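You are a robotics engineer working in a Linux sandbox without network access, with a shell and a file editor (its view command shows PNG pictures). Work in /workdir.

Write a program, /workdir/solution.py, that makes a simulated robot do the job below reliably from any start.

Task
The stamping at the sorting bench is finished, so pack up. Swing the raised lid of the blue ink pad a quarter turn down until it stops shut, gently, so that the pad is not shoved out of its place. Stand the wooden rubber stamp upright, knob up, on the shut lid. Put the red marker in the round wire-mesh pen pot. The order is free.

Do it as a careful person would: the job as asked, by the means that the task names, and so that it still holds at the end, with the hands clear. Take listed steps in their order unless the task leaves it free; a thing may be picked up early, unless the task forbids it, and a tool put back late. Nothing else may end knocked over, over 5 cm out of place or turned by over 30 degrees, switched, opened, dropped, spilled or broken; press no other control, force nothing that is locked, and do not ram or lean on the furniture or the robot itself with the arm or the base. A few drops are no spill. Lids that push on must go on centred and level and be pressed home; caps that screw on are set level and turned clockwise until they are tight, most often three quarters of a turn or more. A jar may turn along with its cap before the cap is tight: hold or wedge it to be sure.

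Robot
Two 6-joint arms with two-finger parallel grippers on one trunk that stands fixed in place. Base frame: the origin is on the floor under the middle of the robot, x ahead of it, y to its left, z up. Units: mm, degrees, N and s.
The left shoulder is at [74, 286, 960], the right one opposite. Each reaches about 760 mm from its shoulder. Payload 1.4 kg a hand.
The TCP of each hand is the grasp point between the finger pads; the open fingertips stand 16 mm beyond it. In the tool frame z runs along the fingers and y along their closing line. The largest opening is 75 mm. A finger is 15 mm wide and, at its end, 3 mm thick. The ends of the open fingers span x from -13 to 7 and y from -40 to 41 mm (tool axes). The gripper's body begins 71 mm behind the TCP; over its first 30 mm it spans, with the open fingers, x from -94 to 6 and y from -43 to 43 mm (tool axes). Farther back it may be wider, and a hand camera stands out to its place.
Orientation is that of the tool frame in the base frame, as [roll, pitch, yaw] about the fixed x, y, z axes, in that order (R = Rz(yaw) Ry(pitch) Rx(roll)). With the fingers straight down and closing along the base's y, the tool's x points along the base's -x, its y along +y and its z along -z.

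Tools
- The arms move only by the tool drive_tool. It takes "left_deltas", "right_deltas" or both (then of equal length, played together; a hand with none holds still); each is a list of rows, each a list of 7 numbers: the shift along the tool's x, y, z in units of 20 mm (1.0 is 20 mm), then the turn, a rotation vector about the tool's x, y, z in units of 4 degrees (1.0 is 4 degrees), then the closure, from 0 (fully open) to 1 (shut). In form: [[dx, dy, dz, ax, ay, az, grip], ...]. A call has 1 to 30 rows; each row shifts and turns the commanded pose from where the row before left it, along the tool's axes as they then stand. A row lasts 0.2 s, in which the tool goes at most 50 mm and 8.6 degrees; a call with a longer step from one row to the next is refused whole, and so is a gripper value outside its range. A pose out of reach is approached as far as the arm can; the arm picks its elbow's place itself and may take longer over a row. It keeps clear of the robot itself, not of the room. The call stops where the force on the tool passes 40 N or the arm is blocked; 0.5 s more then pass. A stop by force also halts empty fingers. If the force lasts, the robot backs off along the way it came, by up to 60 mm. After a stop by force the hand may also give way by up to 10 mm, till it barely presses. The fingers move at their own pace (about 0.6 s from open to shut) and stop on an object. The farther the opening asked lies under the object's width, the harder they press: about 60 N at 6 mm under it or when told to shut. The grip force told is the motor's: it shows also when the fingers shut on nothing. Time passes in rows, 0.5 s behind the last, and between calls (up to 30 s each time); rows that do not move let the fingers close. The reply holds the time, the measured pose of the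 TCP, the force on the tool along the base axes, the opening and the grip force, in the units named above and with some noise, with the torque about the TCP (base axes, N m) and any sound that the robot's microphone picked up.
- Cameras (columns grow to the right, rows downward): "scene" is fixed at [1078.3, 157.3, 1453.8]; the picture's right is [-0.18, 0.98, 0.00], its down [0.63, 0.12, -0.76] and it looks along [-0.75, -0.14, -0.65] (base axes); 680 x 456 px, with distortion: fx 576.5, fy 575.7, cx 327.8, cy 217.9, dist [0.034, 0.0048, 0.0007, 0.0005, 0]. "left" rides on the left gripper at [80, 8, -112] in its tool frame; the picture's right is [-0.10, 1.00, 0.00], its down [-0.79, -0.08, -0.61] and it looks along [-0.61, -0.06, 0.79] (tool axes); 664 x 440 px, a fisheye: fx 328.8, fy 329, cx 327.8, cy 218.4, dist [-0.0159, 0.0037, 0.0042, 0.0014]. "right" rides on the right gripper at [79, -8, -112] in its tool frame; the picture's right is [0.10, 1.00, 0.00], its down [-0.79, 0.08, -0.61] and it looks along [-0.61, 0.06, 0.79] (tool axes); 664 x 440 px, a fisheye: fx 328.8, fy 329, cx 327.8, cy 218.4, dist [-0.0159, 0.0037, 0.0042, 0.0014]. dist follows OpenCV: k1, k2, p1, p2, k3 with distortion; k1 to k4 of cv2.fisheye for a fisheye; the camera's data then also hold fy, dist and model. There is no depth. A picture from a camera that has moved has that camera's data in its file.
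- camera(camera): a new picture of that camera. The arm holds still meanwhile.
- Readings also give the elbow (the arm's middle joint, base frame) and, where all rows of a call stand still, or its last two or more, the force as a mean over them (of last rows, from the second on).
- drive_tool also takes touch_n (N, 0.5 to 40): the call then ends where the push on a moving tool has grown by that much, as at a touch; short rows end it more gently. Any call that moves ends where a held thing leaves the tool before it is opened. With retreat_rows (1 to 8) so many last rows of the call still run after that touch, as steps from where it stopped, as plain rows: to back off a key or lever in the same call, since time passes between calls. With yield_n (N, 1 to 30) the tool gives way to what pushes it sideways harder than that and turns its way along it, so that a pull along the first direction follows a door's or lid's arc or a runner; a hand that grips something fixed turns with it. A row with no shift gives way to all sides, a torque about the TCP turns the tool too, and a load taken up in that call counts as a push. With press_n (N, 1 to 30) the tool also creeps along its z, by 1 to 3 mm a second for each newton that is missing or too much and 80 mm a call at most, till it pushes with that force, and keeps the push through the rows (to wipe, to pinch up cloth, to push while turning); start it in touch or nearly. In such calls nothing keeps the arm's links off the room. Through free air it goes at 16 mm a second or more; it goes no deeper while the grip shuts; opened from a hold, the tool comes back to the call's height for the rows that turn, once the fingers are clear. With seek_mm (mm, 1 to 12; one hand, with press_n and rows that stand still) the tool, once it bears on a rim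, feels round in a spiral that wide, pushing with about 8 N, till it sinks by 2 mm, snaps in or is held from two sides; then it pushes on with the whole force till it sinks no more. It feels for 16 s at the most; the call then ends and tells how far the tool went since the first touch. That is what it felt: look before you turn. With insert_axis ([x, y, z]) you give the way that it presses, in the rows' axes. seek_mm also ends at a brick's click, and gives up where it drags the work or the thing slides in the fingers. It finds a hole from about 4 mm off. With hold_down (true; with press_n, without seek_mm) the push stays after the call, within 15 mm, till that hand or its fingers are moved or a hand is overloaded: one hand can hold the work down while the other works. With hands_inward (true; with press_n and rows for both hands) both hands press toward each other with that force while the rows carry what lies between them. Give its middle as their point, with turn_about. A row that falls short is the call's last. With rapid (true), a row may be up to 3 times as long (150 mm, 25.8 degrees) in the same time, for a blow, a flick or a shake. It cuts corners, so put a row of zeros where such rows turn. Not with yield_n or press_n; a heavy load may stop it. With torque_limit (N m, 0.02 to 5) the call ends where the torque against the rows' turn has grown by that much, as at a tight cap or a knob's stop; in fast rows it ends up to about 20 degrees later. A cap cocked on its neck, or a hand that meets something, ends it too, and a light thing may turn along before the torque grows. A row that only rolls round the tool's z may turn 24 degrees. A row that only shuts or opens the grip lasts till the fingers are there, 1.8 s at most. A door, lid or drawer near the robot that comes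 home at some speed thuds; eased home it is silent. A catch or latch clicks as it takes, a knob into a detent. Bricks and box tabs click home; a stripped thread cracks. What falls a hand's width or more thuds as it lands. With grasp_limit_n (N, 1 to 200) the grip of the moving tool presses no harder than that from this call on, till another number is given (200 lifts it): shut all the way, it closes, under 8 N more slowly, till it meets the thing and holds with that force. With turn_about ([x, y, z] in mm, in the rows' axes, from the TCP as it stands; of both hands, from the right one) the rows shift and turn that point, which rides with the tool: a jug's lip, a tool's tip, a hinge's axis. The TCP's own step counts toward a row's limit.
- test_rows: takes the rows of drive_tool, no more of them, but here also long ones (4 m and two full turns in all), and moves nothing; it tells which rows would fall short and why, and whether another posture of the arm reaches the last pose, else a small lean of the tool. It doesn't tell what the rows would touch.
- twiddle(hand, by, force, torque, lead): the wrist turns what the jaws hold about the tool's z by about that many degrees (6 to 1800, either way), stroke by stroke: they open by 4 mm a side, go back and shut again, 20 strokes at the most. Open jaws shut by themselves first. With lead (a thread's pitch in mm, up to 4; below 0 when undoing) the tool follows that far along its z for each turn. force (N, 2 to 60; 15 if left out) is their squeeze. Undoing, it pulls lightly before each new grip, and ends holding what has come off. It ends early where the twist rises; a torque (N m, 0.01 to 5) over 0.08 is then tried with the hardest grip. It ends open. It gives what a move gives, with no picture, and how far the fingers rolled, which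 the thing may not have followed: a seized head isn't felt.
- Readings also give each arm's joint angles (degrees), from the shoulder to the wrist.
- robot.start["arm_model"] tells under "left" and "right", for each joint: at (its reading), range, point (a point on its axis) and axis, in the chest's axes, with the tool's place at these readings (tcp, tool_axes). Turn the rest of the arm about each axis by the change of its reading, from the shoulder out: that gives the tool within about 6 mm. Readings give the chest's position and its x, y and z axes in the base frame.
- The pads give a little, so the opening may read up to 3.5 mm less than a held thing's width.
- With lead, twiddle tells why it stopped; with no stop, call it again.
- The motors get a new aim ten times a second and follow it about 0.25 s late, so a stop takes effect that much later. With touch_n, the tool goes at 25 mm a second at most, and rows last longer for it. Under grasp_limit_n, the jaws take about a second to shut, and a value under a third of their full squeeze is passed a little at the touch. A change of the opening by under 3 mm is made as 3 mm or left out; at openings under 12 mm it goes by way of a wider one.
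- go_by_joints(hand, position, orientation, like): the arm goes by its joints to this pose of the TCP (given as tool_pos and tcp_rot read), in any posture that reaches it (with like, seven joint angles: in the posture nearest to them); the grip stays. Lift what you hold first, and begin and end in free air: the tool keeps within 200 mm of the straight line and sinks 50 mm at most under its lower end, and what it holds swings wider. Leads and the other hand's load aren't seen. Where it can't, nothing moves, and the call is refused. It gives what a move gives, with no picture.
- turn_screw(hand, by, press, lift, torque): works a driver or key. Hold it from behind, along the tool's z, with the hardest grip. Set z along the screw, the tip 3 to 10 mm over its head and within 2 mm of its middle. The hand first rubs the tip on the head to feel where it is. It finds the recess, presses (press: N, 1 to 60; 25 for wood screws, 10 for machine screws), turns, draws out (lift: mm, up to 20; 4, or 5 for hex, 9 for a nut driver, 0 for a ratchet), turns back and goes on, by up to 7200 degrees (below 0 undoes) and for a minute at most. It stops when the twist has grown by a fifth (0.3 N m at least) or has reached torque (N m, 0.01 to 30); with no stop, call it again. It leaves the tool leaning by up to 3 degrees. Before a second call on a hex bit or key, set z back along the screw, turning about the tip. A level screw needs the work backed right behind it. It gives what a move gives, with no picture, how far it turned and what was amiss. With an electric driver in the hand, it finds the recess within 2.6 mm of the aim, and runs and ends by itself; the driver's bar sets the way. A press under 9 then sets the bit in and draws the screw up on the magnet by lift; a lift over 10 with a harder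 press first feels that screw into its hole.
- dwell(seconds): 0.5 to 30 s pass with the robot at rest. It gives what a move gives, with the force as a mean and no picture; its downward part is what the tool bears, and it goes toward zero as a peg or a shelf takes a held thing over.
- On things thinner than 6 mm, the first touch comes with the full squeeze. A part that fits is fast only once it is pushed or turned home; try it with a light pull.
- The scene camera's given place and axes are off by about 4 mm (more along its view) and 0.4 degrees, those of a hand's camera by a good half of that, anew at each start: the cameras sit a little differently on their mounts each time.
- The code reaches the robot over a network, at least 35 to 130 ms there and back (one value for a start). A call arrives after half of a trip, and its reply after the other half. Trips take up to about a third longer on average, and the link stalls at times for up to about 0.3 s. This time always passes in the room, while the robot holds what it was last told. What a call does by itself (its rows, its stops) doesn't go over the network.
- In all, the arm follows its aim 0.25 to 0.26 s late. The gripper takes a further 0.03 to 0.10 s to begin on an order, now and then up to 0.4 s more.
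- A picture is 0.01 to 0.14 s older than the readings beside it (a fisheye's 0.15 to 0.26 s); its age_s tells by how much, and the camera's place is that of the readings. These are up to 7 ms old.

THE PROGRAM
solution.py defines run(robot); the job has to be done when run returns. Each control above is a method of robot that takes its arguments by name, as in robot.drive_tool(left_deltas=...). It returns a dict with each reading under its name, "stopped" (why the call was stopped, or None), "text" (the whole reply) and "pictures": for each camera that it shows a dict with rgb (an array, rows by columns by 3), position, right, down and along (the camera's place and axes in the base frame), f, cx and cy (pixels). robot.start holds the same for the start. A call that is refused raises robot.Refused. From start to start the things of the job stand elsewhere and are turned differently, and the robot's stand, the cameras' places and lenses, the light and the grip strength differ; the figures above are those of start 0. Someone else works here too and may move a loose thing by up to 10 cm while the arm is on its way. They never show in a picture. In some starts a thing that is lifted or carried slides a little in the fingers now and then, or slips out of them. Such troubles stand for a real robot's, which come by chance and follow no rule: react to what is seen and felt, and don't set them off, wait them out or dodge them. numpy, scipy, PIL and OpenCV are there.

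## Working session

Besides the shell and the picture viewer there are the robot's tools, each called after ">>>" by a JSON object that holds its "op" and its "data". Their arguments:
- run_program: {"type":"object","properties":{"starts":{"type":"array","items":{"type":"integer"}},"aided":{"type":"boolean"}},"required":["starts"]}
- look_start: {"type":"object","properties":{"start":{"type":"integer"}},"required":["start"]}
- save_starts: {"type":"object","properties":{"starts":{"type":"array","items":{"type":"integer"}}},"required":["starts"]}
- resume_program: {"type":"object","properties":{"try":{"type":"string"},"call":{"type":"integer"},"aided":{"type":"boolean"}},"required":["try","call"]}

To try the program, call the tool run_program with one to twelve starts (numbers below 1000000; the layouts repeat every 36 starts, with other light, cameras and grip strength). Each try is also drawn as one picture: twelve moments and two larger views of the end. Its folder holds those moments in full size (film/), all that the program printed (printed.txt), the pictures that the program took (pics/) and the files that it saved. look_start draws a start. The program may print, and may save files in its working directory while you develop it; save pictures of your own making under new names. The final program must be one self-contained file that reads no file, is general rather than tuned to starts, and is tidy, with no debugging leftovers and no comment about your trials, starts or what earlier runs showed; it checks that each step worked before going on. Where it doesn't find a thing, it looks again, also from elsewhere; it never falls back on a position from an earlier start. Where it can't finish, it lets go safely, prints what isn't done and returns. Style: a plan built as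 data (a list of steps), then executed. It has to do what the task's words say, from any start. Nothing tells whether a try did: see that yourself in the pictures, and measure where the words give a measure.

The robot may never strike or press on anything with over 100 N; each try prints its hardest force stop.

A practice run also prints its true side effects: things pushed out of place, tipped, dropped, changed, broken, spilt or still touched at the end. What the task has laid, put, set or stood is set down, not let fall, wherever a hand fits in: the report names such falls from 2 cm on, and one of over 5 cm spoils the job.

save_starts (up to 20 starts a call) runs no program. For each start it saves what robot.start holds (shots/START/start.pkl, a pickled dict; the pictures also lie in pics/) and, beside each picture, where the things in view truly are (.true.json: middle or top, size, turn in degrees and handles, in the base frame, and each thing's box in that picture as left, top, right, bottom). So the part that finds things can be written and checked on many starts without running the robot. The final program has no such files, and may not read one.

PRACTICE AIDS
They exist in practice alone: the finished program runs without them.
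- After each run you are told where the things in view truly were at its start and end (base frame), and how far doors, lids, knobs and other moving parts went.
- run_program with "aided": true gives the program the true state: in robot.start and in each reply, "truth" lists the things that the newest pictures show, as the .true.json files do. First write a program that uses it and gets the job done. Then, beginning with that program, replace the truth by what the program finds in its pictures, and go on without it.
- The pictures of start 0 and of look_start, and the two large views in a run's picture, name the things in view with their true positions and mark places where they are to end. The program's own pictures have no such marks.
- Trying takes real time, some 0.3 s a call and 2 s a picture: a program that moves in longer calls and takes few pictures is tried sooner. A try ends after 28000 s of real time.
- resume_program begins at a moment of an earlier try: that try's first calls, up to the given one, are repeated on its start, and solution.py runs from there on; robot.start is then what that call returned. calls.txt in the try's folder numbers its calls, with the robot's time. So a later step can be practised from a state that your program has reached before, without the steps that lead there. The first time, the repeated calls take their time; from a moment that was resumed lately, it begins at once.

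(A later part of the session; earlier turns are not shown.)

```bash
cd /workdir; cat src/e_plan.py
```

```text
# ---------------------------------------------------------------- planning

BENCH, BARRED = "bench", 1000.0
CLUTTER_HEIGHT, ROUTE_LIFTS = 70.0, (0, 25, 55, 95, 150)
ROBOT_FRONT = np.array([450 * Y, -450 * Y, 250 * X])
PUSH_RADIUS, PUSH_START = 52.0, OPEN_PAD.lid_angle + 42
RAISE_ANGLES = np.linspace(180, 80, 19)
# Places on a flat lid's low walls (x, y in the pad's frame), each wall's heading, and how far it may pivot in a pinch.
LID_WALLS = np.array([*product([-34, 0, 34], [106], [0], [6, 11]), *product([-53.5, 53.5], [82], [90], [0])])
GOAL, ENTRY = 0, 1


class Things(dict):
    """The last sighting of each thing, by name."""

    def __missing__(self, name):
        raise Setback(f"the {name} was not found")


class Area:
    """The convex hull of points, seen from above."""

    def __init__(self, points):
        self.edges = ConvexHull(np.vstack(points)[:, :2]).equations

    def beyond(self, points):
        return (points[..., :2] @ self.edges[:, :2].T + self.edges[:, 2]).max(-1)


def heading_of(direction):
    return np.degrees(np.arctan2(direction[1], direction[0]))


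def tip_depth(axes):
    """How far the fingertips reach below the TCP."""
    return -(axes[..., 2, :] @ (FINGERTIP * [1, 0, 1]).T).min(-1)


def tips_at(points, axes):
    """Tool poses with the fingertips' ends over the points, and their lowest corners level with them."""
    return Pose(points - axes @ [0, 0, 16.0] * [1, 1, 0] + tip_depth(axes)[..., None] * Z, axes)


def stances(bearing):
    """The choices for the tool's axes where only the fingertips matter, and a cost for each."""
    swing, pitch, roll = grid(range(-60, 61, 20), range(0, 61, 10), range(-90, 91, 30))
    return hand_axes(bearing + swing, pitch, roll), np.square(pitch / 45) + np.square(swing / 120) + np.square(roll / 120)


def cheapest(plans, what):
    """The first item of each plan is its cost."""
    plan = min(plans, key=lambda plan: plan[0], default=[np.inf])
    if plan[0] >= BARRED:
        raise Setback(f"there is no free way to {what}")
    return plan[1:]


class Planner:
    """Rates an arm's poses by how near they come to its joints' ends, to the things around and to what has failed."""

    def __init__(self, arm, things, other_arm=()):
        self.arm, self.things = arm, things
        self.robot = TRUNK + [Ball(ball[:3], ball[3] + 8) for ball in other_arm]
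        seen = [*things.values(), arm.load.origin] if arm.load else things.values()
        corners = [thing.place + (thing.shape.span + 40) * turn(Z, range(0, 360, 45)) @ X for thing in seen]
        self.among_things, self.uncluttered = Area(corners or [ROBOT_FRONT]), Area([*corners, ROBOT_FRONT])

    def clearance(self, balls, but=()):
        points = balls[..., :3]
        gaps = [solid.distance(points) for solid in self.robot]
        if BENCH not in but:
            gaps.append(points[..., 2] - BENCH_Z)
        for name, thing in self.things.items():
            if name not in but:
                gaps += [solid.distance(thing.pose.inner(points)) for solid in thing.shape.solids]
        return (np.min(gaps, axis=0) - balls[..., 3]).min(-1)

    def trespass(self, balls):
        """How deep balls dip into the clutter that may stand beyond the things of the job."""
        depths = np.minimum(self.uncluttered.beyond(balls), BENCH_Z + CLUTTER_HEIGHT - balls[..., 2])
        return np.maximum(depths + balls[..., 3], 0).max(-1)

    def strain(self, poses, opening, touching=(), load=None):
        """A cost for each pose, BARRED or more where it won't do. Only fingertips and load may near what is named."""
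        angles, slack = self.arm.linkage.inverse(self.arm.as_read(poses))
        cost, able = np.square(np.maximum(16 - slack, 0) / 7) + BARRED * (slack < 1.5), slack > -1
        cost[~able] += BARRED
        shunned = sum(price * (np.linalg.norm(poses.axes - axes, axis=(-2, -1)) < 0.45) for axes, price in self.arm.shunned)
        cost += np.maximum(shunned - 1, 0)
        if not able.any():
            return cost
        hand, links = self.arm.linkage.balls(angles[able], opening)
        held = (load.shape.name,) if load else ()
        gaps = [self.clearance(hand[:, :2 * TIP_BALLS], (*touching, *held)), self.clearance(hand[:, 2 * TIP_BALLS:], held),
                self.clearance(links[:, 4:], held),
                np.linalg.norm(links[..., :3] - hand[:, -1:, :3], axis=-1).min(-1) - links[0, 0, 3] - hand[0, -1, 3]]
        if load:
            burden = carried(poses[able], load.balls)
            gaps.append(self.clearance(burden, (*touching, *held)))
            cost[able] += np.square(np.maximum(self.among_things.beyond(burden.mean(1)) + 30, 0) / 30)
        gaps = np.array(gaps)
        cost[able] += np.square(np.maximum(28 - gaps, 0) / 12).sum(0) + BARRED * (gaps.min(0) < 1)
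        cost[able] += np.square(self.trespass(hand) / 15)
        return cost

    def route(self, end, opening):
        """A fine path to a pose: straight or by the joints, as low as is safe."""
        start, linkage, shares = self.arm.pose, self.arm.linkage, np.linspace(0, 1, 25)
        options = []
        for rise, fall, by_joints in product(ROUTE_LIFTS, ROUTE_LIFTS, (False, True)):
            a, b = self.arm.eased(start.shifted(rise * Z)), end.shifted(fall * Z)
            ends = linkage.inverse(Pose.join(a, b))[0]
            across = linkage.forward(ends[0] + np.outer(shares, ends[1] - ends[0]))[0] if by_joints else a.toward(b, shares)
            path = Pose.join(start.toward(a, shares[:-1:4]), across, b.toward(end, shares[4::4]))
            costs = self.strain(path, opening, (), self.arm.load)
            gone, left = (separation(path, pose) for pose in (start, end))
            excess = costs - np.maximum(costs[0] * (gone < 90), costs[-1] * (left < 12))
            if abs(np.diff(linkage.inverse(path)[0], axis=0)).max() < 25:
                options.append((2 * excess.max() + (rise + fall) / 60 + 0.4 * by_joints, path))
        return cheapest(options, f"move the {self.arm.side} hand")[0]

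    def vantage(self, near, thing):
        """The cost and the pose, close to the one given and with its axes, from which the hand sees a thing best."""
        x, y, z = grid(np.arange(-140, 141, 20), np.arange(-140, 141, 20), np.arange(0, 121, 20))
        opening = self.arm.width if self.arm.load else OPEN
        poses, lens = near.shifted(np.column_stack([x, y, z])), self.arm.lens(opening, self.arm.load)
        lens.blind = cv2.dilate(lens.blind.astype(np.uint8), np.ones((31, 31))) > 0
        outline = thing.pose.outer(thing.shape.template(thing.pose.inner((near @ lens.camera).at), 12).points)
        points = poses.inverse().outer(outline)
        seen = lens.sees(points) & ~CROSSBEAM.covers((poses @ lens.camera).at[:, None], outline, False)
        sight = lens.camera.inner(points.mean(1))
        cost = np.interp(seen.mean(1), [0, 0.6, 1], [25, 3.2, 0]) + (np.hypot(x, y) + z) / 100 + 3 * (1 - unit(sight)[:, 2])
        cost += np.maximum(185 - np.linalg.norm(sight, axis=1), 0) / 25 + np.linalg.norm(poses.at - self.arm.pose.at, axis=1) / 500
        best = np.argsort(cost)[:400]
        cost = cost[best] + self.strain(poses[best], opening, (), self.arm.load)
        return cost.min(), poses[best[cost.argmin()]]

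    def without_lid(self):
        return Planner(self.arm, {**self.things, Pad.name: self.things[Pad.name]._replace(shape=SHUT_PAD)})

    def push(self):
        """The cost and the tool's axes of the best way to swing the lid shut."""
        pad = self.things[Pad.name]
        axes, cost = stances(heading_of(pad.place - self.arm.base))
        path = push_path(pad.pose, axes, np.linspace(PUSH_START, 0, 6))
        cost += self.without_lid().strain(path, 0, (Pad.name, BENCH)).max(1) + self.strain(path[:, 0], 0, (Pad.name,))
        cost += self.strain(path[:, 0].shifted(50 * Z), 0)
        flanks = FLANKS @ np.swapaxes(axes, 1, 2)
        overhang = np.max(flanks @ -pad.pose.axes[:, 1] / np.maximum(flanks[..., 2], 1), axis=1)
        cost += 1.5 * np.square(np.maximum(overhang, 0))
        return cost.min(), axes[cost.argmin()]

    def lead(self, paths, cost, opening, lid_angles, goal, sink):
        """The best of the tool's paths that hold the lid, while the pad is led to a goal in its own frame.
        Its cost, the path, the opening to begin with, and the goal. The path's end sinks, to bear the pad onto the bench."""
        pad, touching = self.things[Pad.name].pose, (Pad.name, BENCH)
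        pads = ORIGIN.toward(goal, np.linspace(0, 1, len(paths.at)))
        paths = pads[:, None] @ paths
        cost = cost + self.strain(pad @ paths[0], opening, touching) + self.strain(pad @ paths[0].shifted(40 * Z), opening)
        cost += self.without_lid().strain(pad @ paths[3::3], 0, touching).max(0)
        cost += np.minimum(self.without_lid().strain(pad @ paths[-1].backed(30), 0, touching), 15)
        swept = [carried(pad @ frames, Pad.balls) for frames in (pads, pads @ with_lid(lid_angles) @ Pose(Pad.WIDTH * Y))]
        gaps = self.clearance(np.hstack(swept), touching)
        path = paths[:, cost.argmin()].shifted(np.outer(ramp(np.linspace(0, 1, len(pads.at)), 0.65, 0.9), -sink * Z))
        return cost.min() + BARRED * (gaps.min() < min(gaps[0] - 1, 4)), path, opening, goal

    def raise_lid(self):
        """The best way to stand a flat lid up. Where the wrist couldn't follow it round, the pad swivels meanwhile."""
        paths, cost = raise_paths()
        return min((self.lead(paths, cost + abs(swivel) / 5, 28.0, RAISE_ANGLES, Pose(np.zeros(3), turn(Z, swivel)), 15)
                    for swivel in range(-80, 81, 10)), key=lambda plan: plan[0])

    def move_pad(self, goal):
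        """The best way to lead the pad to a pose in its own frame, or else half way there, by the top of its upright lid.
        The lid is leant forward meanwhile, so that it can't fall back."""
        x, flip, pitch = grid([-30, 0, 30], [0, 180], range(-35, 51, 5))
        lids = with_lid(np.interp(range(19), [0, 6], [85, 76]))
        pinches = tips_at(np.outer(x, X) + lids[0].outer([0, 92, 4]), turn(X, 5) @ hand_axes(flip, pitch))
        paths, cost = (lids @ lids[0].inverse())[:, None] @ pinches, np.square(pitch / 35) + abs(x) / 30
        goals = ORIGIN.toward(goal, [1, 0.5])
        return min((self.lead(paths, cost + 30 * i, 50.0, 80, goals[i], 9) for i in (0, 1)), key=lambda plan: plan[0])

    def set_down(self, errand, load, as_held=False):
        """The cost and the number of the best of an errand's goals for a load, or of those that need little turning."""
        goals, entries, cost = errand.goals(self.things)
        hands = goals @ load.pose.inverse()
        if errand.target != BENCH:
            cost = cost + BARRED * (hands.axes[:, 2] @ self.arm.camera.axes[:, 2] > np.sin(np.radians(errand.gaze)))
        if as_held:
            turns = angle_between(hands, self.arm.pose)
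            cost = cost + np.square(turns / 20) + BARRED * (turns > 40)
        cost = cost + self.strain(entries @ load.pose.inverse(), errand.free, (errand.target,), load)
        able = cost < BARRED
        if able.any():
            cost[able] += self.strain(hands[able], errand.free, (errand.target, BENCH), load)
            cost[able] += self.strain(hands[able].backed(45), errand.free, (errand.name,)) / 2
            cost[able] += angle_between(goals[able], load.origin.pose) / 120
        return cost.min(), cost.argmin()

    def carry(self, errand):
        """The cost of the best way to run an errand, the number of its grasp, and the opening to come with."""
        thing, best = self.things[errand.name], (np.inf, 0, OPEN)
        grasps, grasp_cost = errand.grasps(thing.pose)
        for opening, extra in zip(errand.openings, (0, 5)):
            cost = grasp_cost + extra + self.strain(grasps, opening, (errand.name, BENCH))
            cost += self.strain(grasps.shifted(45 * Z), opening, (errand.name,))
            for i in np.argsort(cost)[:120]:
                if cost[i] >= min(best[0] - 1, BARRED):
                    break
                held = grasps[i].inverse() @ thing.pose
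                best = min(best, (cost[i] + self.set_down(errand, Load(thing, held, held))[0], i, opening))
        return best


def round_hinge(pad, height, radius, angles):
    """Points on an arc about the hinge's line, at angles that count like the lid's."""
    angles = np.radians(angles)[:, None]
    return pad.outer([0, Pad.HALF_WIDTH, height] + radius * (np.sin(angles) * Z - np.cos(angles) * Y))


def push_path(pad, axes, angles):
    """Tool poses that take the shut fingertips over the back of the lid, for each choice of axes and each angle."""
    return tips_at(round_hinge(pad, Pad.TOP, PUSH_RADIUS, angles), axes[..., None, :, :])


def with_lid(angles):
    """The frame that rides with the lid, in the pad's frame. While the lid lies flat, the two are one."""
    hinge = Pose([0, Pad.HALF_WIDTH, Pad.HINGE_Z])
    return hinge @ Pose(np.zeros(3), turn(X, 180 - np.asarray(angles, float))) @ hinge.inverse()


def raise_paths():
    """Tool poses in the pad's frame that take a pinched wall of the lid round the hinge, and a cost for each path."""
    wall, flip, pitch = grid(range(len(LID_WALLS)), [0, 180], range(-45, 51, 5))
    x, y, heading, pivot = LID_WALLS[wall.astype(int)].T
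    pinches = tips_at(np.outer(x, X) + np.outer(y, Y) + Z, hand_axes(heading + flip, pitch))
    tips = with_lid(RAISE_ANGLES).outer(pinches.outer(16 * Z))
    axes = with_lid(np.maximum(RAISE_ANGLES[:, None], RAISE_ANGLES[-1] + pivot)).axes @ pinches.axes
    return Pose(tips - 16 * axes[..., 2], axes), np.square(pitch / 35) + pivot / 2 + 15 * (heading > 0)


# The choices for taking a thing: tool poses and a cost for each.

def stamp_grasps(stamp):
    """Round the knob and square to the stem, a little deep; no deeper than the bench lets the fingertips go."""
    heading, pitch = grid(range(0, 360, 15), range(-30, 61, 10))
    axes, knob = hand_axes(heading, pitch), stamp.outer(Stamp.KNOB)
    at = knob + 4 * axes[:, :, 2] + 7 * axes[:, :, 0]
    at[:, 2] = np.maximum(at[:, 2], BENCH_Z + 1 + tip_depth(axes))
    skew = abs(axes[:, :, 1] @ stamp.axes[:, 2])
    return Pose(at, axes), np.square(pitch / 45) + (pitch < 0) + 40 * np.square(skew) + BARRED * (skew > 0.25)


def marker_grasps(marker):
    """Across the barrel near either end, with the fingertips on the bench."""
    along, pitch, flip = grid([24, 34, 44, 78, 112], np.arange(-40, 41, 5), [0, 180])
    axes = hand_axes(heading_of(marker.axes[:, 2]) + flip, pitch)
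    at = marker.outer(np.outer(along, Z)) - 11 * axes[:, :, 2]
    at[:, 2] = BENCH_Z + tip_depth(axes)
    return Pose(at, axes), np.square(pitch / 45) + np.minimum(abs(along - 34) / 30, 1)


# The choices for setting it down: its poses there, those from which it is lowered, and a cost for each.

def on_lid(things):
    """The stamp upright in the middle of the lid, best with its block along the pad."""
    yaw = np.arange(0, 360, 15.0)
    goals = things[Pad.name].pose @ Pose(Pad.TOP * Z, turn(Z, yaw))
    return goals, goals.shifted(25 * Z), 3 * np.square(np.sin(np.radians(yaw)))


def in_pot(things):
    """The marker on the pot's floor, either end down and near upright; it enters by the middle of the rim."""
    lean, bearing, spin, flip = grid([0, 9, 18], range(0, 360, 45), range(0, 360, 15), [0, 1])
    lean, bearing, spin, flip = (column[(lean > 0) | (bearing == 0)] for column in (lean, bearing, spin, flip))
    pot, axes = things[Pot.name].pose.at, turn(Z, bearing) @ turn(Y, lean) @ turn(Z, spin)
    ends = Pose(np.outer(flip, Z) * Marker.LENGTH, turn(X, 180 * flip))
    feet = pot + 4 * Z - axes[:, :, 2] * [1, 1, 0] * Pot.HEIGHT / 2
    return Pose(feet, axes) @ ends, Pose(pot + (Pot.HEIGHT + 24) * Z, axes) @ ends, np.square(lean / 14)


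def on_bench(things, origin, near):
    """A thing as it lay but shifted and turned, on the bench between the other things, best near a given place."""
    places = [origin.place] + [thing.place for name, thing in things.items() if name != origin.shape.name]
    spots = np.array([origin.place] + [(a + b + c) / 3 for a, b, c in combinations_with_replacement(places, 3)]) * [1, 1, 0]
    spot, yaw = grid(range(len(spots)), range(0, 360, 45))
    spots = spots[spot.astype(int)]
    goals = Pose(spots, turn(Z, yaw)) @ origin.pose.shifted(-origin.place * [1, 1, 0])
    return goals, goals.shifted(35 * Z), np.hypot(*(spots - near)[:, :2].T) / 50


# How a thing is taken and where it goes: how far up the hand's camera may gaze and still see that place, the openings to
# take it (usually, and in a tight spot) and to let it go, its width in the grip, and how it may lie once it has been handled.
Errand = namedtuple("Errand", "name grasps target goals gaze openings free width forms")
MARKER_TO_POT = Errand(Marker.name, marker_grasps, Pot.name, in_pot, -20, (44.0, 28.0), 36.0, (8.0, 19.0), [MARKER])
STAMP_TO_LID = Errand(Stamp.name, stamp_grasps, Pad.name, on_lid, 16, (66.0, 50.0), 56.0, (24.0, 37.0),
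                      [STAMP, STAMP_ON_SIDE, STAMP_ON_END])
ERRANDS = {errand.name: errand for errand in (MARKER_TO_POT, STAMP_TO_LID)}
```

```bash
cd /workdir; cat src/f_job.py
```

```text
# ---------------------------------------------------------------- the job

class Job:
    def __init__(self, robot):
        self.robot, self.things, self.missed, self.glanced = robot, Things(), {}, {}
        self.forms = {shape.name: [shape] for shape in (OPEN_PAD, POT, MARKER, STAMP)}
        self.arms = [Arm(robot, side) for side in ("left", "right")]
        self.arm, self.pad_place = self.arms[0], None

    # ---- moving about

    def planner(self):
        """For the working arm, which also has to mind the other one unless that is parked."""
        others = [ball for arm in self.arms if arm is not self.arm and not arm.parked for ball in arm.balls()]
        return Planner(self.arm, self.things, others)

    def travel(self, target, opening=OPEN):
        arm = self.arm
        opening, speed = (arm.opening, 22) if arm.load else (opening, 35)
        if opening < arm.opening:
            arm.grip(opening, 3)
        arm.follow(arm.as_read(self.planner().route(target, max(opening, arm.width))), speed, opening)

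    def retire(self, arm):
        self.arm = arm
        self.withdraw()
        self.travel(arm.home, arm.opening)

    def park(self):
        """Both arms go home. Where one is stuck, the other makes room first."""
        for arm in 2 * sorted(self.arms, key=lambda arm: arm is not self.arm):
            if not arm.parked:
                self.do([(Job.retire, arm)])
        if not all(arm.parked for arm in self.arms):
            raise Setback("the hands are not clear of the bench")

    def take_turn(self, arm):
        """Only one arm at a time is over the bench."""
        if not all(other.parked for other in self.arms if other is not arm):
            self.park()
        self.arm = arm

    def withdraw(self):
        """Straight up, until hand and load are clear of everything."""
        arm = self.arm
        if arm.pressing:
            arm.relax()
        poses = arm.pose.shifted(np.outer(range(0, 161, 20), Z))
        costs = self.planner().strain(poses, arm.width if arm.load else OPEN, (), arm.load)
        rise = np.argmin(np.maximum(costs + BARRED * (poses.at[:, 2] < BENCH_Z + 120), 4))
        if rise:
            arm.line(poses[rise].shifted(12 * Z), 12)

    def face(self, name, near):
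        """Go to where, close to a pose, the hand's camera sees a thing well."""
        self.travel(*cheapest([self.planner().vantage(near, self.things[name])], f"see the {name}"))

    def overlook(self, thing, height, swing=0):
        """Take either empty hand to where it looks down on a thing."""
        plans = []
        for arm, pitch in product(self.arms, (0, 20, 40)):
            near = Pose([*thing.place[:2], BENCH_Z + height], hand_axes(heading_of(thing.place - arm.base) + swing, pitch))
            cost, pose = Planner(arm, self.things).vantage(near, thing)
            plans.append((cost + pitch / 30 + 3 * (arm is not self.arm), arm, pose))
        arm, pose = cheapest(plans, f"see the {thing.shape.name}")
        self.take_turn(arm)
        self.travel(pose)

    # ---- looking

    def view(self, arm=None):
        """A picture from the scene camera or a hand's. The hand's also shows how its load sits."""
        camera = arm.side if arm else "scene"
        picture = self.robot.camera(camera=camera)["pictures"][camera]
        view = View(picture)
        if arm:
            arm.reading = view.camera @ arm.camera.inverse()
            view.mount(arm)
            view.blind = arm.lens(arm.width).blind
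            if arm.load:
                arm.load = arm.load._replace(pose=view.find_held(arm.load.shape, arm.pose, arm.load.grasped))
                view.blind = arm.lens(arm.width, arm.load).blind
        for other in self.arms:
            if other is not arm:
                view.hide_balls(other.balls())
        return view

    def glance(self, but=None):
        """Note which things the scene camera plainly sees to have been moved, and tell their names.
        It need not agree with a hand's camera, as long as it agrees with its own earlier sighting."""
        view, moved = self.view(), []
        for name, old in self.things.items():
            new = name != but and view.find_again(old, [old.shape])
            if not new or new.matches(self.glanced.get(name, old), 15):
                continue
            if np.linalg.norm(new.place - old.place) < 35:
                if new.score > 1:
                    self.glanced[name] = new
            elif view.share_seen(old.shape, old.pose) > 0.7 or view.share_seen(new.shape, new.pose) > 0.9:
                self.things[name] = self.glanced[name] = new
                moved.append(name)
        return moved

    def locate(self, *names):
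        """Find the things whose places are not known: by the scene camera where it is sure, else by a search."""
        lost = [name for name in names if name not in self.things or not self.things[name].score]
        if not lost:
            self.glance()
            return
        self.park()
        for name in lost:
            self.things.pop(name, None)
        view = self.view()
        guesses = {name: view.find_any(self.forms[name], 400 * X, 750) for name in lost}
        for name, found in guesses.items():
            if found and found[0].score > 1.2 and not (name in self.missed and found[0].matches(self.missed[name], 40)):
                self.things[name] = self.glanced[name] = found[0]
        for name in lost:
            if name not in self.things:
                self.search(name, guesses[name])

    def search(self, name, guesses):
        """Look from above at the likely places, until two pictures from different sides agree on the thing."""
        places = [*guesses[:1], *filter(None, [self.missed.get(name)]), *self.things.values(), *guesses[1:4]]
        for swing in (0, 35, -35) * 3:
            if not places:
                break
            near = places.pop(0)
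            if self.do([(Job.overlook, near, 190, swing)]):
                for found in self.view(self.arm).find_any(self.forms[name], near.place, 260)[:1]:
                    if found.score > 1 and any(found.matches(guess, 35) for guess in guesses):
                        self.things[name] = found
                        return
                    if found.score > 1:
                        guesses, places = [found, *guesses], [found, *places]

    def look(self, name):
        """Find a thing anew with the working hand's camera, and learn from it how the hand is held."""
        self.glance(but=name)
        old, view = self.things[name], self.view(self.arm)
        new = view.find_again(old, self.forms[name])
        if new is None or new.score < 0.45:
            self.lose(name)
        self.things[name] = new
        if new.shape is not old.shape:
            raise Setback(f"the {name} is not as it was thought to be")
        self.arm.learn(new)
        view.mount(self.arm)
        self.note_neighbours(view, new)
        return view

    def note_neighbours(self, view, thing):
        """Narrow gaps are best judged within one picture."""
        for name, old in self.things.items():
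            close = old is not thing and np.linalg.norm(old.place - thing.place) < old.shape.span + thing.shape.span + 20
            if close and view.share_seen(old.shape, old.pose) > 0.7:
                new = view.held_still().find_again(old, [old.shape])
                if new and new.score > 1:
                    self.things[name] = new

    def confirm(self, name):
        """A further look from where the hand is. The thing may be hidden or hard to make out from there."""
        if moved := self.glance(but=name):
            raise Setback(f"the {moved[0]} has been moved")
        view, old = self.view(self.arm), self.things[name]
        new, in_sight = view.find_again(old, [old.shape]), view.share_seen(old.shape, old.pose) > 0.55
        if new and not new.matches(old):
            self.things[name] = new
            raise Setback(f"the {name} has been moved")
        if in_sight and not new and view.edge_evidence(old.shape, old.pose, 4) < 0.62:
            self.lose(name)
        if in_sight and new and new.score > 0.9 + np.linalg.norm(turn_vector(new.tilt)) / 8:
            self.things[name] = new
            self.arm.learn(new)

    def survey_pad(self):
        """The pad's pose, if possible by the scene camera, whose errors are the same each time."""
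        self.park()
        old = self.things[Pad.name]
        new = self.view().find_again(old, [old.shape])
        return new.pose if new and new.score > 0.9 and new.matches(old, 60) else old.pose

    def assume(self, shape):
        self.things[shape.name], self.forms[shape.name] = self.things[shape.name]._replace(shape=shape), [shape]

    def doubt_everything(self):
        self.things.update({name: thing._replace(score=0.0) for name, thing in self.things.items()})

    def lose(self, name):
        """Until it has been looked for, the hand still keeps clear of where it was."""
        self.missed[name] = self.things[name] = self.things[name]._replace(score=0.0)
        raise Setback(f"the {name} is not where it was")

    # ---- handling

    def approach(self, name, grasp, opening):
        """Bring the open fingers round a thing, and see on the way that it stays where it is."""
        arm = self.arm
        self.travel(grasp().shifted(50 * Z), opening)
        self.confirm(name)
        arm.settle(grasp().shifted(27 * Z), 3)
        self.confirm(name)
        if grasp().at[2] - tip_depth(grasp().axes) > BENCH_Z + 5:
            arm.settle(grasp().shifted(14 * Z), 2)
            arm.settle(grasp(), 2)
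        elif not -12 < arm.lower(grasp(), 12) < 12:
            raise Setback(f"the fingertips did not find the bench beside the {name}")

    def raise_lid(self):
        """A lid that has fallen flat open offers nothing to push on, so it is first stood up."""
        self.forms[Pad.name] = PAD_FORMS
        if self.things[Pad.name].shape is FLAT_PAD:
            self.pad_place = self.pad_place or self.survey_pad()
            self.lead_pad(Planner.raise_lid)

    def restore_pad(self):
        """A pad that has slid or was swivelled for that is put back as it lay."""
        for _ in range(3):
            if not self.pad_place or self.things[Pad.name].shape is not OPEN_PAD:
                return
            way_back = self.survey_pad().inverse() @ self.pad_place
            if separation(way_back, ORIGIN) < 18:
                return
            self.attempt([(Job.lead_pad, partial(Planner.move_pad, goal=way_back))])

    def lead_pad(self, plan):
        """Pinch the lid and lead it along a planned way, at the end of which it stands.
        The pinch is light, except on a side wall, where the lid would sag about the fingers' closing line."""
        way, _, _, arm = cheapest([(*plan(Planner(arm, self.things)), arm) for arm in self.arms], "take hold of the lid")
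        self.take_turn(arm)

        def path():
            return self.things[Pad.name].pose @ way

        self.face(Pad.name, path()[0].shifted(100 * Z))
        self.look(Pad.name)
        way, opening, goal = cheapest([plan(self.planner())], "take hold of the lid")
        self.approach(Pad.name, lambda: path()[0], opening)
        arm.relax()
        arm.shunned.append((arm.pose.axes, 4))
        try:
            arm.grip(0.0, 1, grasp_limit_n=FULL_GRIP if abs(way[0].axes[0, 1]) > 0.7 else 1)
            if not 1 < arm.width < 12:
                raise Setback(f"the grip on the lid is {arm.width} mm wide")
            arm.follow(arm.aim_for(path().shifted(arm.pose.at - path()[0].at)), 8)
            arm.relax()
            self.things[Pad.name] = Sighting(OPEN_PAD, self.things[Pad.name].pose @ goal)
        finally:
            arm.grip(opening - 10, 1)
            arm.grip(opening - 10, 0, grasp_limit_n=FULL_GRIP)
            arm.line(arm.pose.backed(30), 8)
        self.withdraw()

    def shut_lid(self):
        """Draw the shut fingertips slowly over the hinge from behind the lid, then feel that it lies on the pad."""
        if self.things[Pad.name].shape is not OPEN_PAD:
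            return
        axes, arm = cheapest([(*Planner(arm, self.things).push(), arm) for arm in self.arms], "reach the lid")
        self.take_turn(arm)

        def arc():
            return push_path(self.things[Pad.name].pose, axes, np.linspace(PUSH_START, 12, 24))

        self.face(Pad.name, arc()[0].shifted(90 * Z))
        self.look(Pad.name)
        axes, = cheapest([self.planner().push()], "reach the lid")
        self.face(Pad.name, arc()[0].shifted(55 * Z))
        self.confirm(Pad.name)
        self.travel(arc()[0].shifted(50 * Z), 0.0)
        self.confirm(Pad.name)
        arm.settle(arc()[0], 3)
        self.confirm(Pad.name)
        arm.follow(arm.aim_for(arc()), 5)
        pad = self.things[Pad.name] = self.things[Pad.name]._replace(shape=SHUT_PAD)
        arm.lower(push_path(pad.pose, axes, [0])[0], 6, push=0)
        arm.line(arm.pose.shifted(60 * Z))

    def bring_near(self, errand):
        """Where neither hand can take a thing straight to its goal, first lay it somewhere better."""
        def least_cost(things):
            return min(Planner(arm, things).carry(errand)[0] for arm in self.arms)

        if least_cost(self.things) < BARRED:
            return
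        origin = self.things[errand.name]
        goals, entries, cost = on_bench(self.things, origin, self.things[errand.target].place)
        cost += [least_cost(Things({**self.things, errand.name: origin._replace(pose=goal)})) for goal in goals]
        relay = errand._replace(target=BENCH, goals=lambda things: (goals, entries, cost))
        self.pick(relay)
        self.set_down(relay)
        self.locate(errand.name)

    def pick(self, errand):
        name = errand.name
        choice, _, arm = cheapest([(*Planner(arm, self.things).carry(errand), arm) for arm in self.arms], f"take the {name}")
        self.take_turn(arm)

        def grasp():
            return errand.grasps(self.things[name].pose)[0][choice]

        self.face(name, grasp().shifted(100 * Z))
        self.look(name)
        choice, opening = cheapest([self.planner().carry(errand)], f"take the {name}")
        self.approach(name, grasp, opening)
        held = grasp().inverse() @ self.things[name].pose
        self.confirm(name)
        arm.grip(0.0, 6)
        origin = self.missed[name] = self.things.pop(name)
        self.forms[name] = errand.forms
        if not errand.width[0] < arm.width < errand.width[1]:
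            arm.grip(opening, 4)
            raise Setback(f"the grip on the {name} is {arm.width} mm wide")
        arm.load = Load(origin, held, held)
        arm.line(arm.pose.shifted(60 * Z), 10)

    def set_down(self, errand):
        arm, what = self.arm, f"set the {errand.name} down"

        def hand(stage):
            return errand.goals(self.things)[stage][choice] @ arm.load.pose.inverse()

        self.glance()
        choice, = cheapest([self.planner().set_down(errand, arm.load)], what)
        if errand.target != BENCH:
            self.face(errand.target, hand(ENTRY))
            self.look(errand.target)
            choice, = cheapest([self.planner().set_down(errand, arm.load, as_held=True)], what)
        self.travel(hand(ENTRY))
        if errand.target != BENCH:
            self.confirm(errand.target)
        arm.settle(hand(ENTRY), 4)
        if not -18 < arm.lower(hand(GOAL), 18) < 18:
            raise Setback(f"the {errand.name} did not come to rest at the right height")
        if errand.target != BENCH:
            self.confirm(errand.target)
        self.let_go(errand.free)

    def let_go(self, opening):
        arm = self.arm
        arm.load = None
        arm.grip(arm.width + 3, 2)
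        arm.grip(opening, 5)
        arm.line(arm.pose.backed(50), 10)
        arm.line(arm.pose.shifted(50 * Z), 20)

    def deliver(self):
        """Try once more to take the load where it belongs."""
        if self.arm.load:
            self.set_down(ERRANDS[self.arm.load.shape.name])

    def put_back(self):
        """Free the hand: set its load down on the bench, best where it lay."""
        if self.arm.load:
            origin = self.arm.load.origin
            goals = on_bench(self.things, origin, origin.place)
            self.set_down(ERRANDS[origin.shape.name]._replace(target=BENCH, goals=lambda things: goals))

    def put_down_here(self):
        """The last resort to free the hand: straight down until something bears the load."""
        arm = self.arm
        if arm.load:
            try:
                arm.lower(arm.pose.shifted((BENCH_Z - arm.pose.at[2]) * Z), 0)
            finally:
                self.let_go(arm.width + 25)

    # ---- checking

    def check_lid(self):
        """From above, the lid's bright top shows where the felt was. Once shut, it stays so."""
        self.locate(Pad.name)
        self.overlook(self.things[Pad.name], 130)
        self.look(Pad.name)
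        pad = self.things[Pad.name]
        if pad.shape is not SHUT_PAD or pad.score < 1.1:
            raise Setback("the lid is not seen to be shut")
        self.assume(SHUT_PAD)

    def require_shut_lid(self):
        if self.things[Pad.name].shape is not SHUT_PAD:
            raise Setback("the lid is not shut")

    def require_empty_pot(self):
        """The marker may stick out of the pot, until it has been found elsewhere."""
        if Marker.name not in self.things:
            raise Setback("the marker is not on the bench")
        self.assume(POT)

    def check_marker(self):
        """Its red barrel shows in the pot's mouth, and it is not lying beside the pot."""
        for swing in (0, 40, -40) * (Marker.name not in self.things):
            self.assume(FULL_POT)
            self.overlook(self.things[Pot.name], 225, swing)
            view, pot = self.look(Pot.name), self.things[Pot.name]
            if any(lying.score > 1 and not lying.overlaps(pot) for lying in view.find(MARKER, pot.place, 190)):
                break
            if view.area(RED, pot.pose.outer(ring(Pot.RADIUS, Pot.HEIGHT, 10)[0])) > 100:
                return
        raise Setback("the marker is not in the pot")

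    def check_stamp(self):
        """It stands upright, well inside the lid's edges."""
        for swing in (0, 40) * (Stamp.name not in self.things):
            pad = self.things[Pad.name]
            self.overlook(Sighting(STAMP_ON_LID, pad.pose @ STAMP_ON_LID.rest), 160, swing)
            view = self.view(self.arm)
            for stamp in view.find_any([STAMP_ON_LID, *STAMP_TO_LID.forms[1:]], pad.place, 130)[:1]:
                if stamp.shape is STAMP_ON_LID and stamp.score > 1:
                    view.hide_balls(carried(stamp.pose, Stamp.balls))
                    pad = view.find_again(pad, [SHUT_PAD])
                    if pad and np.all(abs(pad.pose.inner(stamp.pose.at)[:2]) < [32, 22]):
                        self.things[Stamp.name], self.things[Pad.name] = stamp, pad
                        return
        raise Setback("the stamp is not standing on the lid")

    # ---- running a list of actions

    def do(self, actions):
        """Whether all actions went through."""
        try:
            for action, *arguments in actions:
                action(self, *arguments)
        except (Setback, self.robot.Refused) as setback:
            print(f"setback: {setback}")
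            return False
        return True

    def attempt(self, actions):
        """The same, but after a setback the hand is left empty and clear."""
        if self.do(actions):
            return True
        self.arm.shunned.append((self.arm.pose.axes, 1))
        any(self.do(recovery) for recovery in RECOVERIES)
        return False

    def try_step(self, step):
        """Only the checks tell whether a step is done."""
        self.attempt(step.actions)
        return self.attempt(step.checks)


# ---------------------------------------------------------------- the plan

Step = namedtuple("Step", "title actions checks")
ROUNDS, TRIES = 3, 3
PLAN = [
    Step("shut the lid of the ink pad",
         actions=[(Job.locate, Pad.name, Pot.name, Marker.name, Stamp.name),
                  (Job.raise_lid,),
                  (Job.restore_pad,),
                  (Job.shut_lid,)],
         checks=[(Job.check_lid,)]),
    Step("put the marker in the pen pot",
         actions=[(Job.locate, Pot.name, Marker.name),
                  (Job.require_empty_pot,),
                  (Job.bring_near, MARKER_TO_POT),
                  (Job.pick, MARKER_TO_POT),
                  (Job.set_down, MARKER_TO_POT)],
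         checks=[(Job.check_marker,)]),
    Step("stand the stamp on the shut lid",
         actions=[(Job.locate, Pad.name, Stamp.name),
                  (Job.require_shut_lid,),
                  (Job.bring_near, STAMP_TO_LID),
                  (Job.pick, STAMP_TO_LID),
                  (Job.set_down, STAMP_TO_LID)],
         checks=[(Job.check_stamp,)]),
]
RECOVERIES = 2 * [[(Job.withdraw,), (Job.deliver,)]] + 3 * [[(Job.withdraw,), (Job.put_back,)]] + [[(Job.put_down_here,)]]


def run(robot):
    """A step that fails is taken up afresh after the others, which may have cleared its way."""
    job, undone = Job(robot), PLAN
    for _ in range(ROUNDS):
        undone = [step for step in undone if not any(job.try_step(step) for _ in range(TRIES))]
        job.doubt_everything()
    any(job.attempt([(Job.park,)]) for _ in range(3))
    print(f"Not done: {'; '.join(step.title for step in undone)}." if undone else "All done.")
```

```bash
cd /workdir; cat devlog.py show.py t_wb.py replay.py; cat build.sh mk.sh
```

```text
# ======== development only
import pickle, time, traceback, sys
LOG = dict(views=[], moves=[], notes=[])
def _pp(p): return (np.array(p.at), np.array(p.axes))
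def _sn(shape): return [k for k in 'OPEN_PAD LEANING_PAD FLAT_PAD SHUT_PAD MARKER POT FULL_POT STAMP STAMP_ON_LID STAMP_ON_SIDE STAMP_ON_END'.split() if globals()[k] is shape][0]
def _where(): return [f.name for f in traceback.extract_stack() if f.name in Job.__dict__ or f.name in ('lower', 'settle', 'grip')]
def _sg(s): return s and (_sn(s.shape), _pp(s.pose), s.score, s.tilt, s.sag)
class _Spy:
    def __init__(s, robot):
        s.robot, s.start, s.Refused, s.n, s.t = robot, robot.start, robot.Refused, 0, 0
        if 'left' not in s.start['pictures']: s.start = dict(s.start, pictures={c: s.camera(camera=c)['pictures'][c] for c in ('left', 'right')})
    def camera(s, **k):
        s.n += 1; r = s.robot.camera(**k); s.last = r; s.t = r.get('t', s.t); return r
    def drive_tool(s, **k):
        s.n += 1; r = s.robot.drive_tool(**k); s.t = r['t']
        side = 'left' if 'left_deltas' in k else 'right'
        a = [x for x in JOB.arms if x.side == side][0]; aim = a.aim
        for row in k[side + '_deltas']: aim = aim @ Pose(np.array(row[:3]) * 20, Rotation.from_rotvec(np.array(row[3:6]) * 4, degrees=True).as_matrix())
        LOG['moves'].append(dict(n=s.n, t=r['t'], side=side, aim=_pp(aim), rows=len(k[side + '_deltas']), pos=r[side + '_tool_pos'], rot=r[side + '_tcp_rot'], F=r[side + '_contact_force'], T=r[side + '_wrist_torque'],
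            w=r[side + '_gripper_width'], g=r[side + '_grasp_force'], q=r[side + '_joint angles'], stopped=r['stopped'], where=_where(),
            extra={k: v for k, v in r.items() if not k.startswith(('left_', 'right_', 'right joints', 'left joints', 'chest')) and k not in ('text', 't', 'stopped', 'truth', 'pictures')}))
        return r
    def __getattr__(s, n): return getattr(s.robot, n)
_init = Job.__init__
def _i(self, robot):
    global JOB; JOB = self; _init(self, robot)
Job.__init__ = _i
_view = Job.view
def _v(self, arm=None):
    v = _view(self, arm)
    p = dict(v.picture); p['rgb'] = cv2.imencode('.png', np.asarray(p['rgb'], np.uint8))[1]
    v.entry = dict(n=self.robot.n, t=self.robot.t, cam=arm.side if arm else 'scene', picture=p, tcp=v.tcp, camera=_pp(v.camera), likeliest=v.likeliest, blind=np.packbits(v.blind), truth=self.robot.last.get('truth'), finds=[], notes=[],
        arms={a.side: dict(reading=_pp(a.reading), pose=_pp(a.pose), tilt=a.tilt, sag=a.sag, width=a.width, angles=a.angles, load=a.load and (_sn(a.load.shape), _pp(a.load.pose), _pp(a.load.grasped))) for a in self.arms},
        things={n: _sg(s) for n, s in self.things.items()}, where=_where())
    LOG['views'].append(v.entry); return v
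Job.view = _v
def _wrap(name):
    f = getattr(View, name)
    def w(self, *a):
        r = f(self, *a)
        if hasattr(self, 'entry'):
            if name == 'area': self.entry['notes'].append(f'area {r:.0f}')
            else:
                old = a[0] if name == 'find_again' else None
                self.entry['finds'].append(dict(kind=name, old=_sg(old), new=_sg(r[0] if name == 'find_any' and r else r or None), camera=_pp(self.camera), tcp=self.tcp, share=old and self.share_seen(old.shape, old.pose), offset=old and r and r.offset(old), all=self._all)); 
        self._all = []
        return r
    setattr(View, name, w)
for _n in ('find_again', 'find_any', 'area'): _wrap(_n)
_find = View.find
def _f(self, *a):
    r = _find(self, *a); self._all = getattr(self, '_all', []) + [_sg(x) for x in r]; return r
View.find = _f
_settle = Arm.settle
def settle(self, target, within):
    try: _settle(self, target, within)
    finally: LOG.setdefault('settle', []).append((JOB.robot.n, _where(), self.pose.at - target.at, angle_between(self.pose, target)))
Arm.settle = settle
_print = print
def print(*a):
    LOG['notes'].append((JOB.robot.n, JOB.robot.t, ' '.join(map(str, a)))); _print(f'#{JOB.robot.n} t{JOB.robot.t:.0f}', *a)
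_run = run
def run(robot):
    try: _run(_Spy(robot))
    except Exception: traceback.print_exc(file=sys.stdout)
    finally: pickle.dump(LOG, open('log.pkl', 'wb'))
"""show.py RUN:START moves [from to] | views [n,...] [scale] | finds"""
from dev import *
import glob, lib
def load(run):
    return pickle.load(open('/workdir/runs/%03d_start%s'%(int(run.split(':')[0]),run.split(':')[1])+'/log.pkl','rb'))
def pic(e):
    p=dict(e['picture']); p['rgb']=cv2.imdecode(p['rgb'],1); return p
def blind(e,p): return np.unpackbits(e['blind'])[:p['rgb'].shape[0]*p['rgb'].shape[1]].reshape(p['rgb'].shape[:2]).astype(bool)
def mkview(e,mask=True):
    p=pic(e); v=View(p)
    if 'camera' in e: v.camera=Pose(*e['camera']); v.likeliest=e['likeliest']
    v.tcp=e['tcp']
    if mask: v.blind=blind(e,p)
    return v
def sg(x): return x and Sighting(getattr(lib,x[0]),Pose(*x[1]),*x[2:])
def seen_pose(tcp,s):
    """pose in the frame of the view's (uncorrected) camera"""
    if tcp is None: return s.pose
    return Pose(tcp+s.tilt.T@(s.pose.at+s.sag*Z-tcp),s.tilt.T@s.pose.axes)
def render(e,gain=1.3,marks=True):
    p=pic(e); im=np.clip(p['rgb'][:,:,::-1]*gain,0,255).astype(np.uint8).copy()
    if not marks: return im
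    cs,_=cv2.findContours(blind(e,p).astype(np.uint8),cv2.RETR_LIST,cv2.CHAIN_APPROX_NONE); cv2.drawContours(im,cs,-1,(255,0,255),1)
    def dots(v,sh,pose,col):
        t=sh.template(pose.inner(v.camera.at),3.5)
        for a,b in zip(*v.project(pose.outer(t.points))): cv2.circle(im,(int(round(a)),int(round(b))),1,col,-1)
    for f in e['finds']:
        v=Lens(p,Pose(*f['camera']))
        if f['new']: s=sg(f['new']); dots(v,s.shape,seen_pose(f['tcp'],s),(0,255,0))
        elif f['old']: s=sg(f['old']); dots(v,s.shape,s.pose,(0,0,255))
    for side,a in e['arms'].items():
        if a['load']: dots(Lens(p,Pose(*e['camera'])),getattr(lib,a['load'][0]),Pose(*a['pose'])@Pose(*a['load'][1]),(0,255,255))
    return im
def tr(e): return {t['name']:t for t in e['truth'] or []} if not isinstance(e['truth'],dict) else e['truth']
np.set_printoptions(legacy="1.25")
if __name__=='__main__':
    L=load(sys.argv[1])
    if sys.argv[2]=='moves':
        lo,hi=(map(int,sys.argv[3:5]) if len(sys.argv)>3 else (0,9999))
        for m in L['moves']:
            if lo<=m['n']<=hi:
                R=Rotation.from_euler('xyz',m['rot'],degrees=True).as_matrix()
                print(m['n'],m['t'],m['side'][0],m['rows'],'/'.join(m['where'][-3:]),m['pos'],'lag',(m['pos']-m['aim'][0]).round(1).tolist(),f"{np.linalg.norm(turn_vector(R@m['aim'][1].T)):.1f}",'F',np.round(m['F']).astype(int).tolist(),'w',m['w'],m['stopped'] or '',m['extra'] or '')
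    elif sys.argv[2]=='finds':
        lo,hi=(map(int,sys.argv[3:5]) if len(sys.argv)>3 else (0,9999))
        for e in L['views']:
            if lo<=e['n']<=hi:
                for f in e['finds']:
                    best={}
                    for x in f['all']: best[x[0]]=max(best.get(x[0],-9),x[2])
                    s=sg(f['new'])
                    print(e['n'],e['cam'],'/'.join(e['where'][-2:]),f['kind'][5:],f['old'] and f['old'][0],'share',f['share'] and round(f['share'],2),'->',s and (f['new'][0],s.place.round().astype(int).tolist(),round(s.score,2),'tilt',round(np.linalg.norm(turn_vector(s.tilt)),1),'sag',round(s.sag,1)),'off',f['offset'] and round(f['offset']),{k:round(v,2) for k,v in best.items()},e['notes'] or '')
    else:
        ns=eval(sys.argv[3]) if len(sys.argv)>3 and sys.argv[3] else None
        E=[e for e in L['views'] if ns is None or e['n'] in ns]
        sc=float(sys.argv[4]) if len(sys.argv)>4 else (0.5 if len(E)>9 else 0.75 if len(E)>4 else 1)
        sheet([render(e,marks=sys.argv[2]=='views') for e in E],'v/s.png',cols=4 if sc<=0.5 else 3 if sc<1 else 2,scale=sc,labels=[f"{e['n']} {e['cam']} {(e['where'] or [''])[-1]}" for e in E]); print([e['n'] for e in E])
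from show import *
import os
def neutral(p,cam,start):
    rgb=np.asarray(p['rgb'],float)
    if cam=='scene':
        l=Lens(p,camera_pose(p)); m=l.hull_mask(np.array(list(product([-40,150],[-230,230],[872.]))))
    else:
        class R: pass
        R.start=start; a=Arm(R,cam); l=Lens(p,a.camera); m=l.hull_mask(np.array(list(product([-4,-80],[-36,36],[-72.,-95]))))&~l.blind
    px=rgb[m]; L=px.sum(1); px=px[(L>np.percentile(L,30))&(L<np.percentile(L,90))&(px.max(1)<240)]
    return px.mean(0),m
def cloth(p):
    rgb=np.asarray(p['rgb'],float); r,g,b=rgb.transpose(2,0,1); w=(r-b)/(r+b+10); m=abs(w+0.42)<0.25
    return np.median(rgb[m],axis=0)
if __name__=='__main__':
    rows=[]
    for i in sorted(map(int,os.listdir('shots'))):
        st=pickle.load(open(f'shots/{i}/start.pkl','rb'))
        for cam in ('scene','left','right'):
            c,m=neutral(st['pictures'][cam],cam,st); k=cloth(st['pictures'][cam])
            rows.append((i,cam,c[1],np.log(c[0]/c[1]),np.log(c[2]/c[1]),*k))
    for cam in ('scene','hand'):
        A=np.array([r[2:] for r in rows if (r[1]=='scene')==(cam=='scene')]); print(cam,'pct 0 5 50 95 100\n',np.percentile(A,[0,5,50,95,100],axis=0).round(2),'\n sd',A.std(0).round(3))
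    for r in sorted(rows,key=lambda r:r[3]-r[4])[:8]+sorted(rows,key=lambda r:r[3]-r[4])[-6:]: print(r[:2],np.round(r[2:],2))
    for run in ('066:98','066:95','066:70'):
        L=load(run); st=pickle.load(open('shots/0/start.pkl','rb'))
        for cam in ('scene','left','right'):
            A=[]
            for e in L['views']:
                if e['cam']==cam:
                    c,m=neutral(pic(e),cam,st); A.append((c[1],np.log(c[0]/c[1]),np.log(c[2]/c[1])))
            print(run,cam,len(A),np.percentile(A,[0,50,100],axis=0).T.round(2).tolist())
"""state(RUN:START, n): a Job as it stood after call n"""
from show import *
class Fake:
    def __init__(s, i): s.start = pickle.load(open(f'/workdir/shots/{i%36}/start.pkl','rb')); s.Refused = ValueError
def state(run, n):
    L = load(run); job = Job(Fake(int(run.split(':')[1])))
    e = ([e for e in L['views'] if e['n'] > n] + L['views'][-1:])[0]
    for k, s in e['things'].items(): job.things[k] = sg(s)
    for a in job.arms:
        d = e['arms'][a.side]; a.tilt, a.sag, a.reading, a.width, a.angles = d['tilt'], d['sag'], Pose(*d['reading']), d['width'], d['angles']
        if d['load']: a.load = Load(Sighting(getattr(lib, d['load'][0]), ORIGIN), Pose(*d['load'][2]), Pose(*d['load'][1]))
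        ms = [m for m in L['moves'] if m['side'] == a.side and m['n'] <= n]
        if ms:
            m = ms[-1]; a.read({f'{a.side}_tcp_rot': m['rot'], f'{a.side}_tool_pos': m['pos'], f'{a.side}_joint angles': m['q'], f'{a.side}_gripper_width': m['w'], f'{a.side}_contact_force': m['F']}); a.aim = Pose(*m['aim']); job.last = a if m['n'] == n else getattr(job, 'last', a)
    job.arm = job.last
    return job
#!/bin/bash
cd /workdir; cat src/[a-z]_*.py > ${1:-lib.py}
#!/bin/bash
cd /workdir; ./build.sh; cat lib.py devlog.py $1 > solution.py; python -c "import solution"
```

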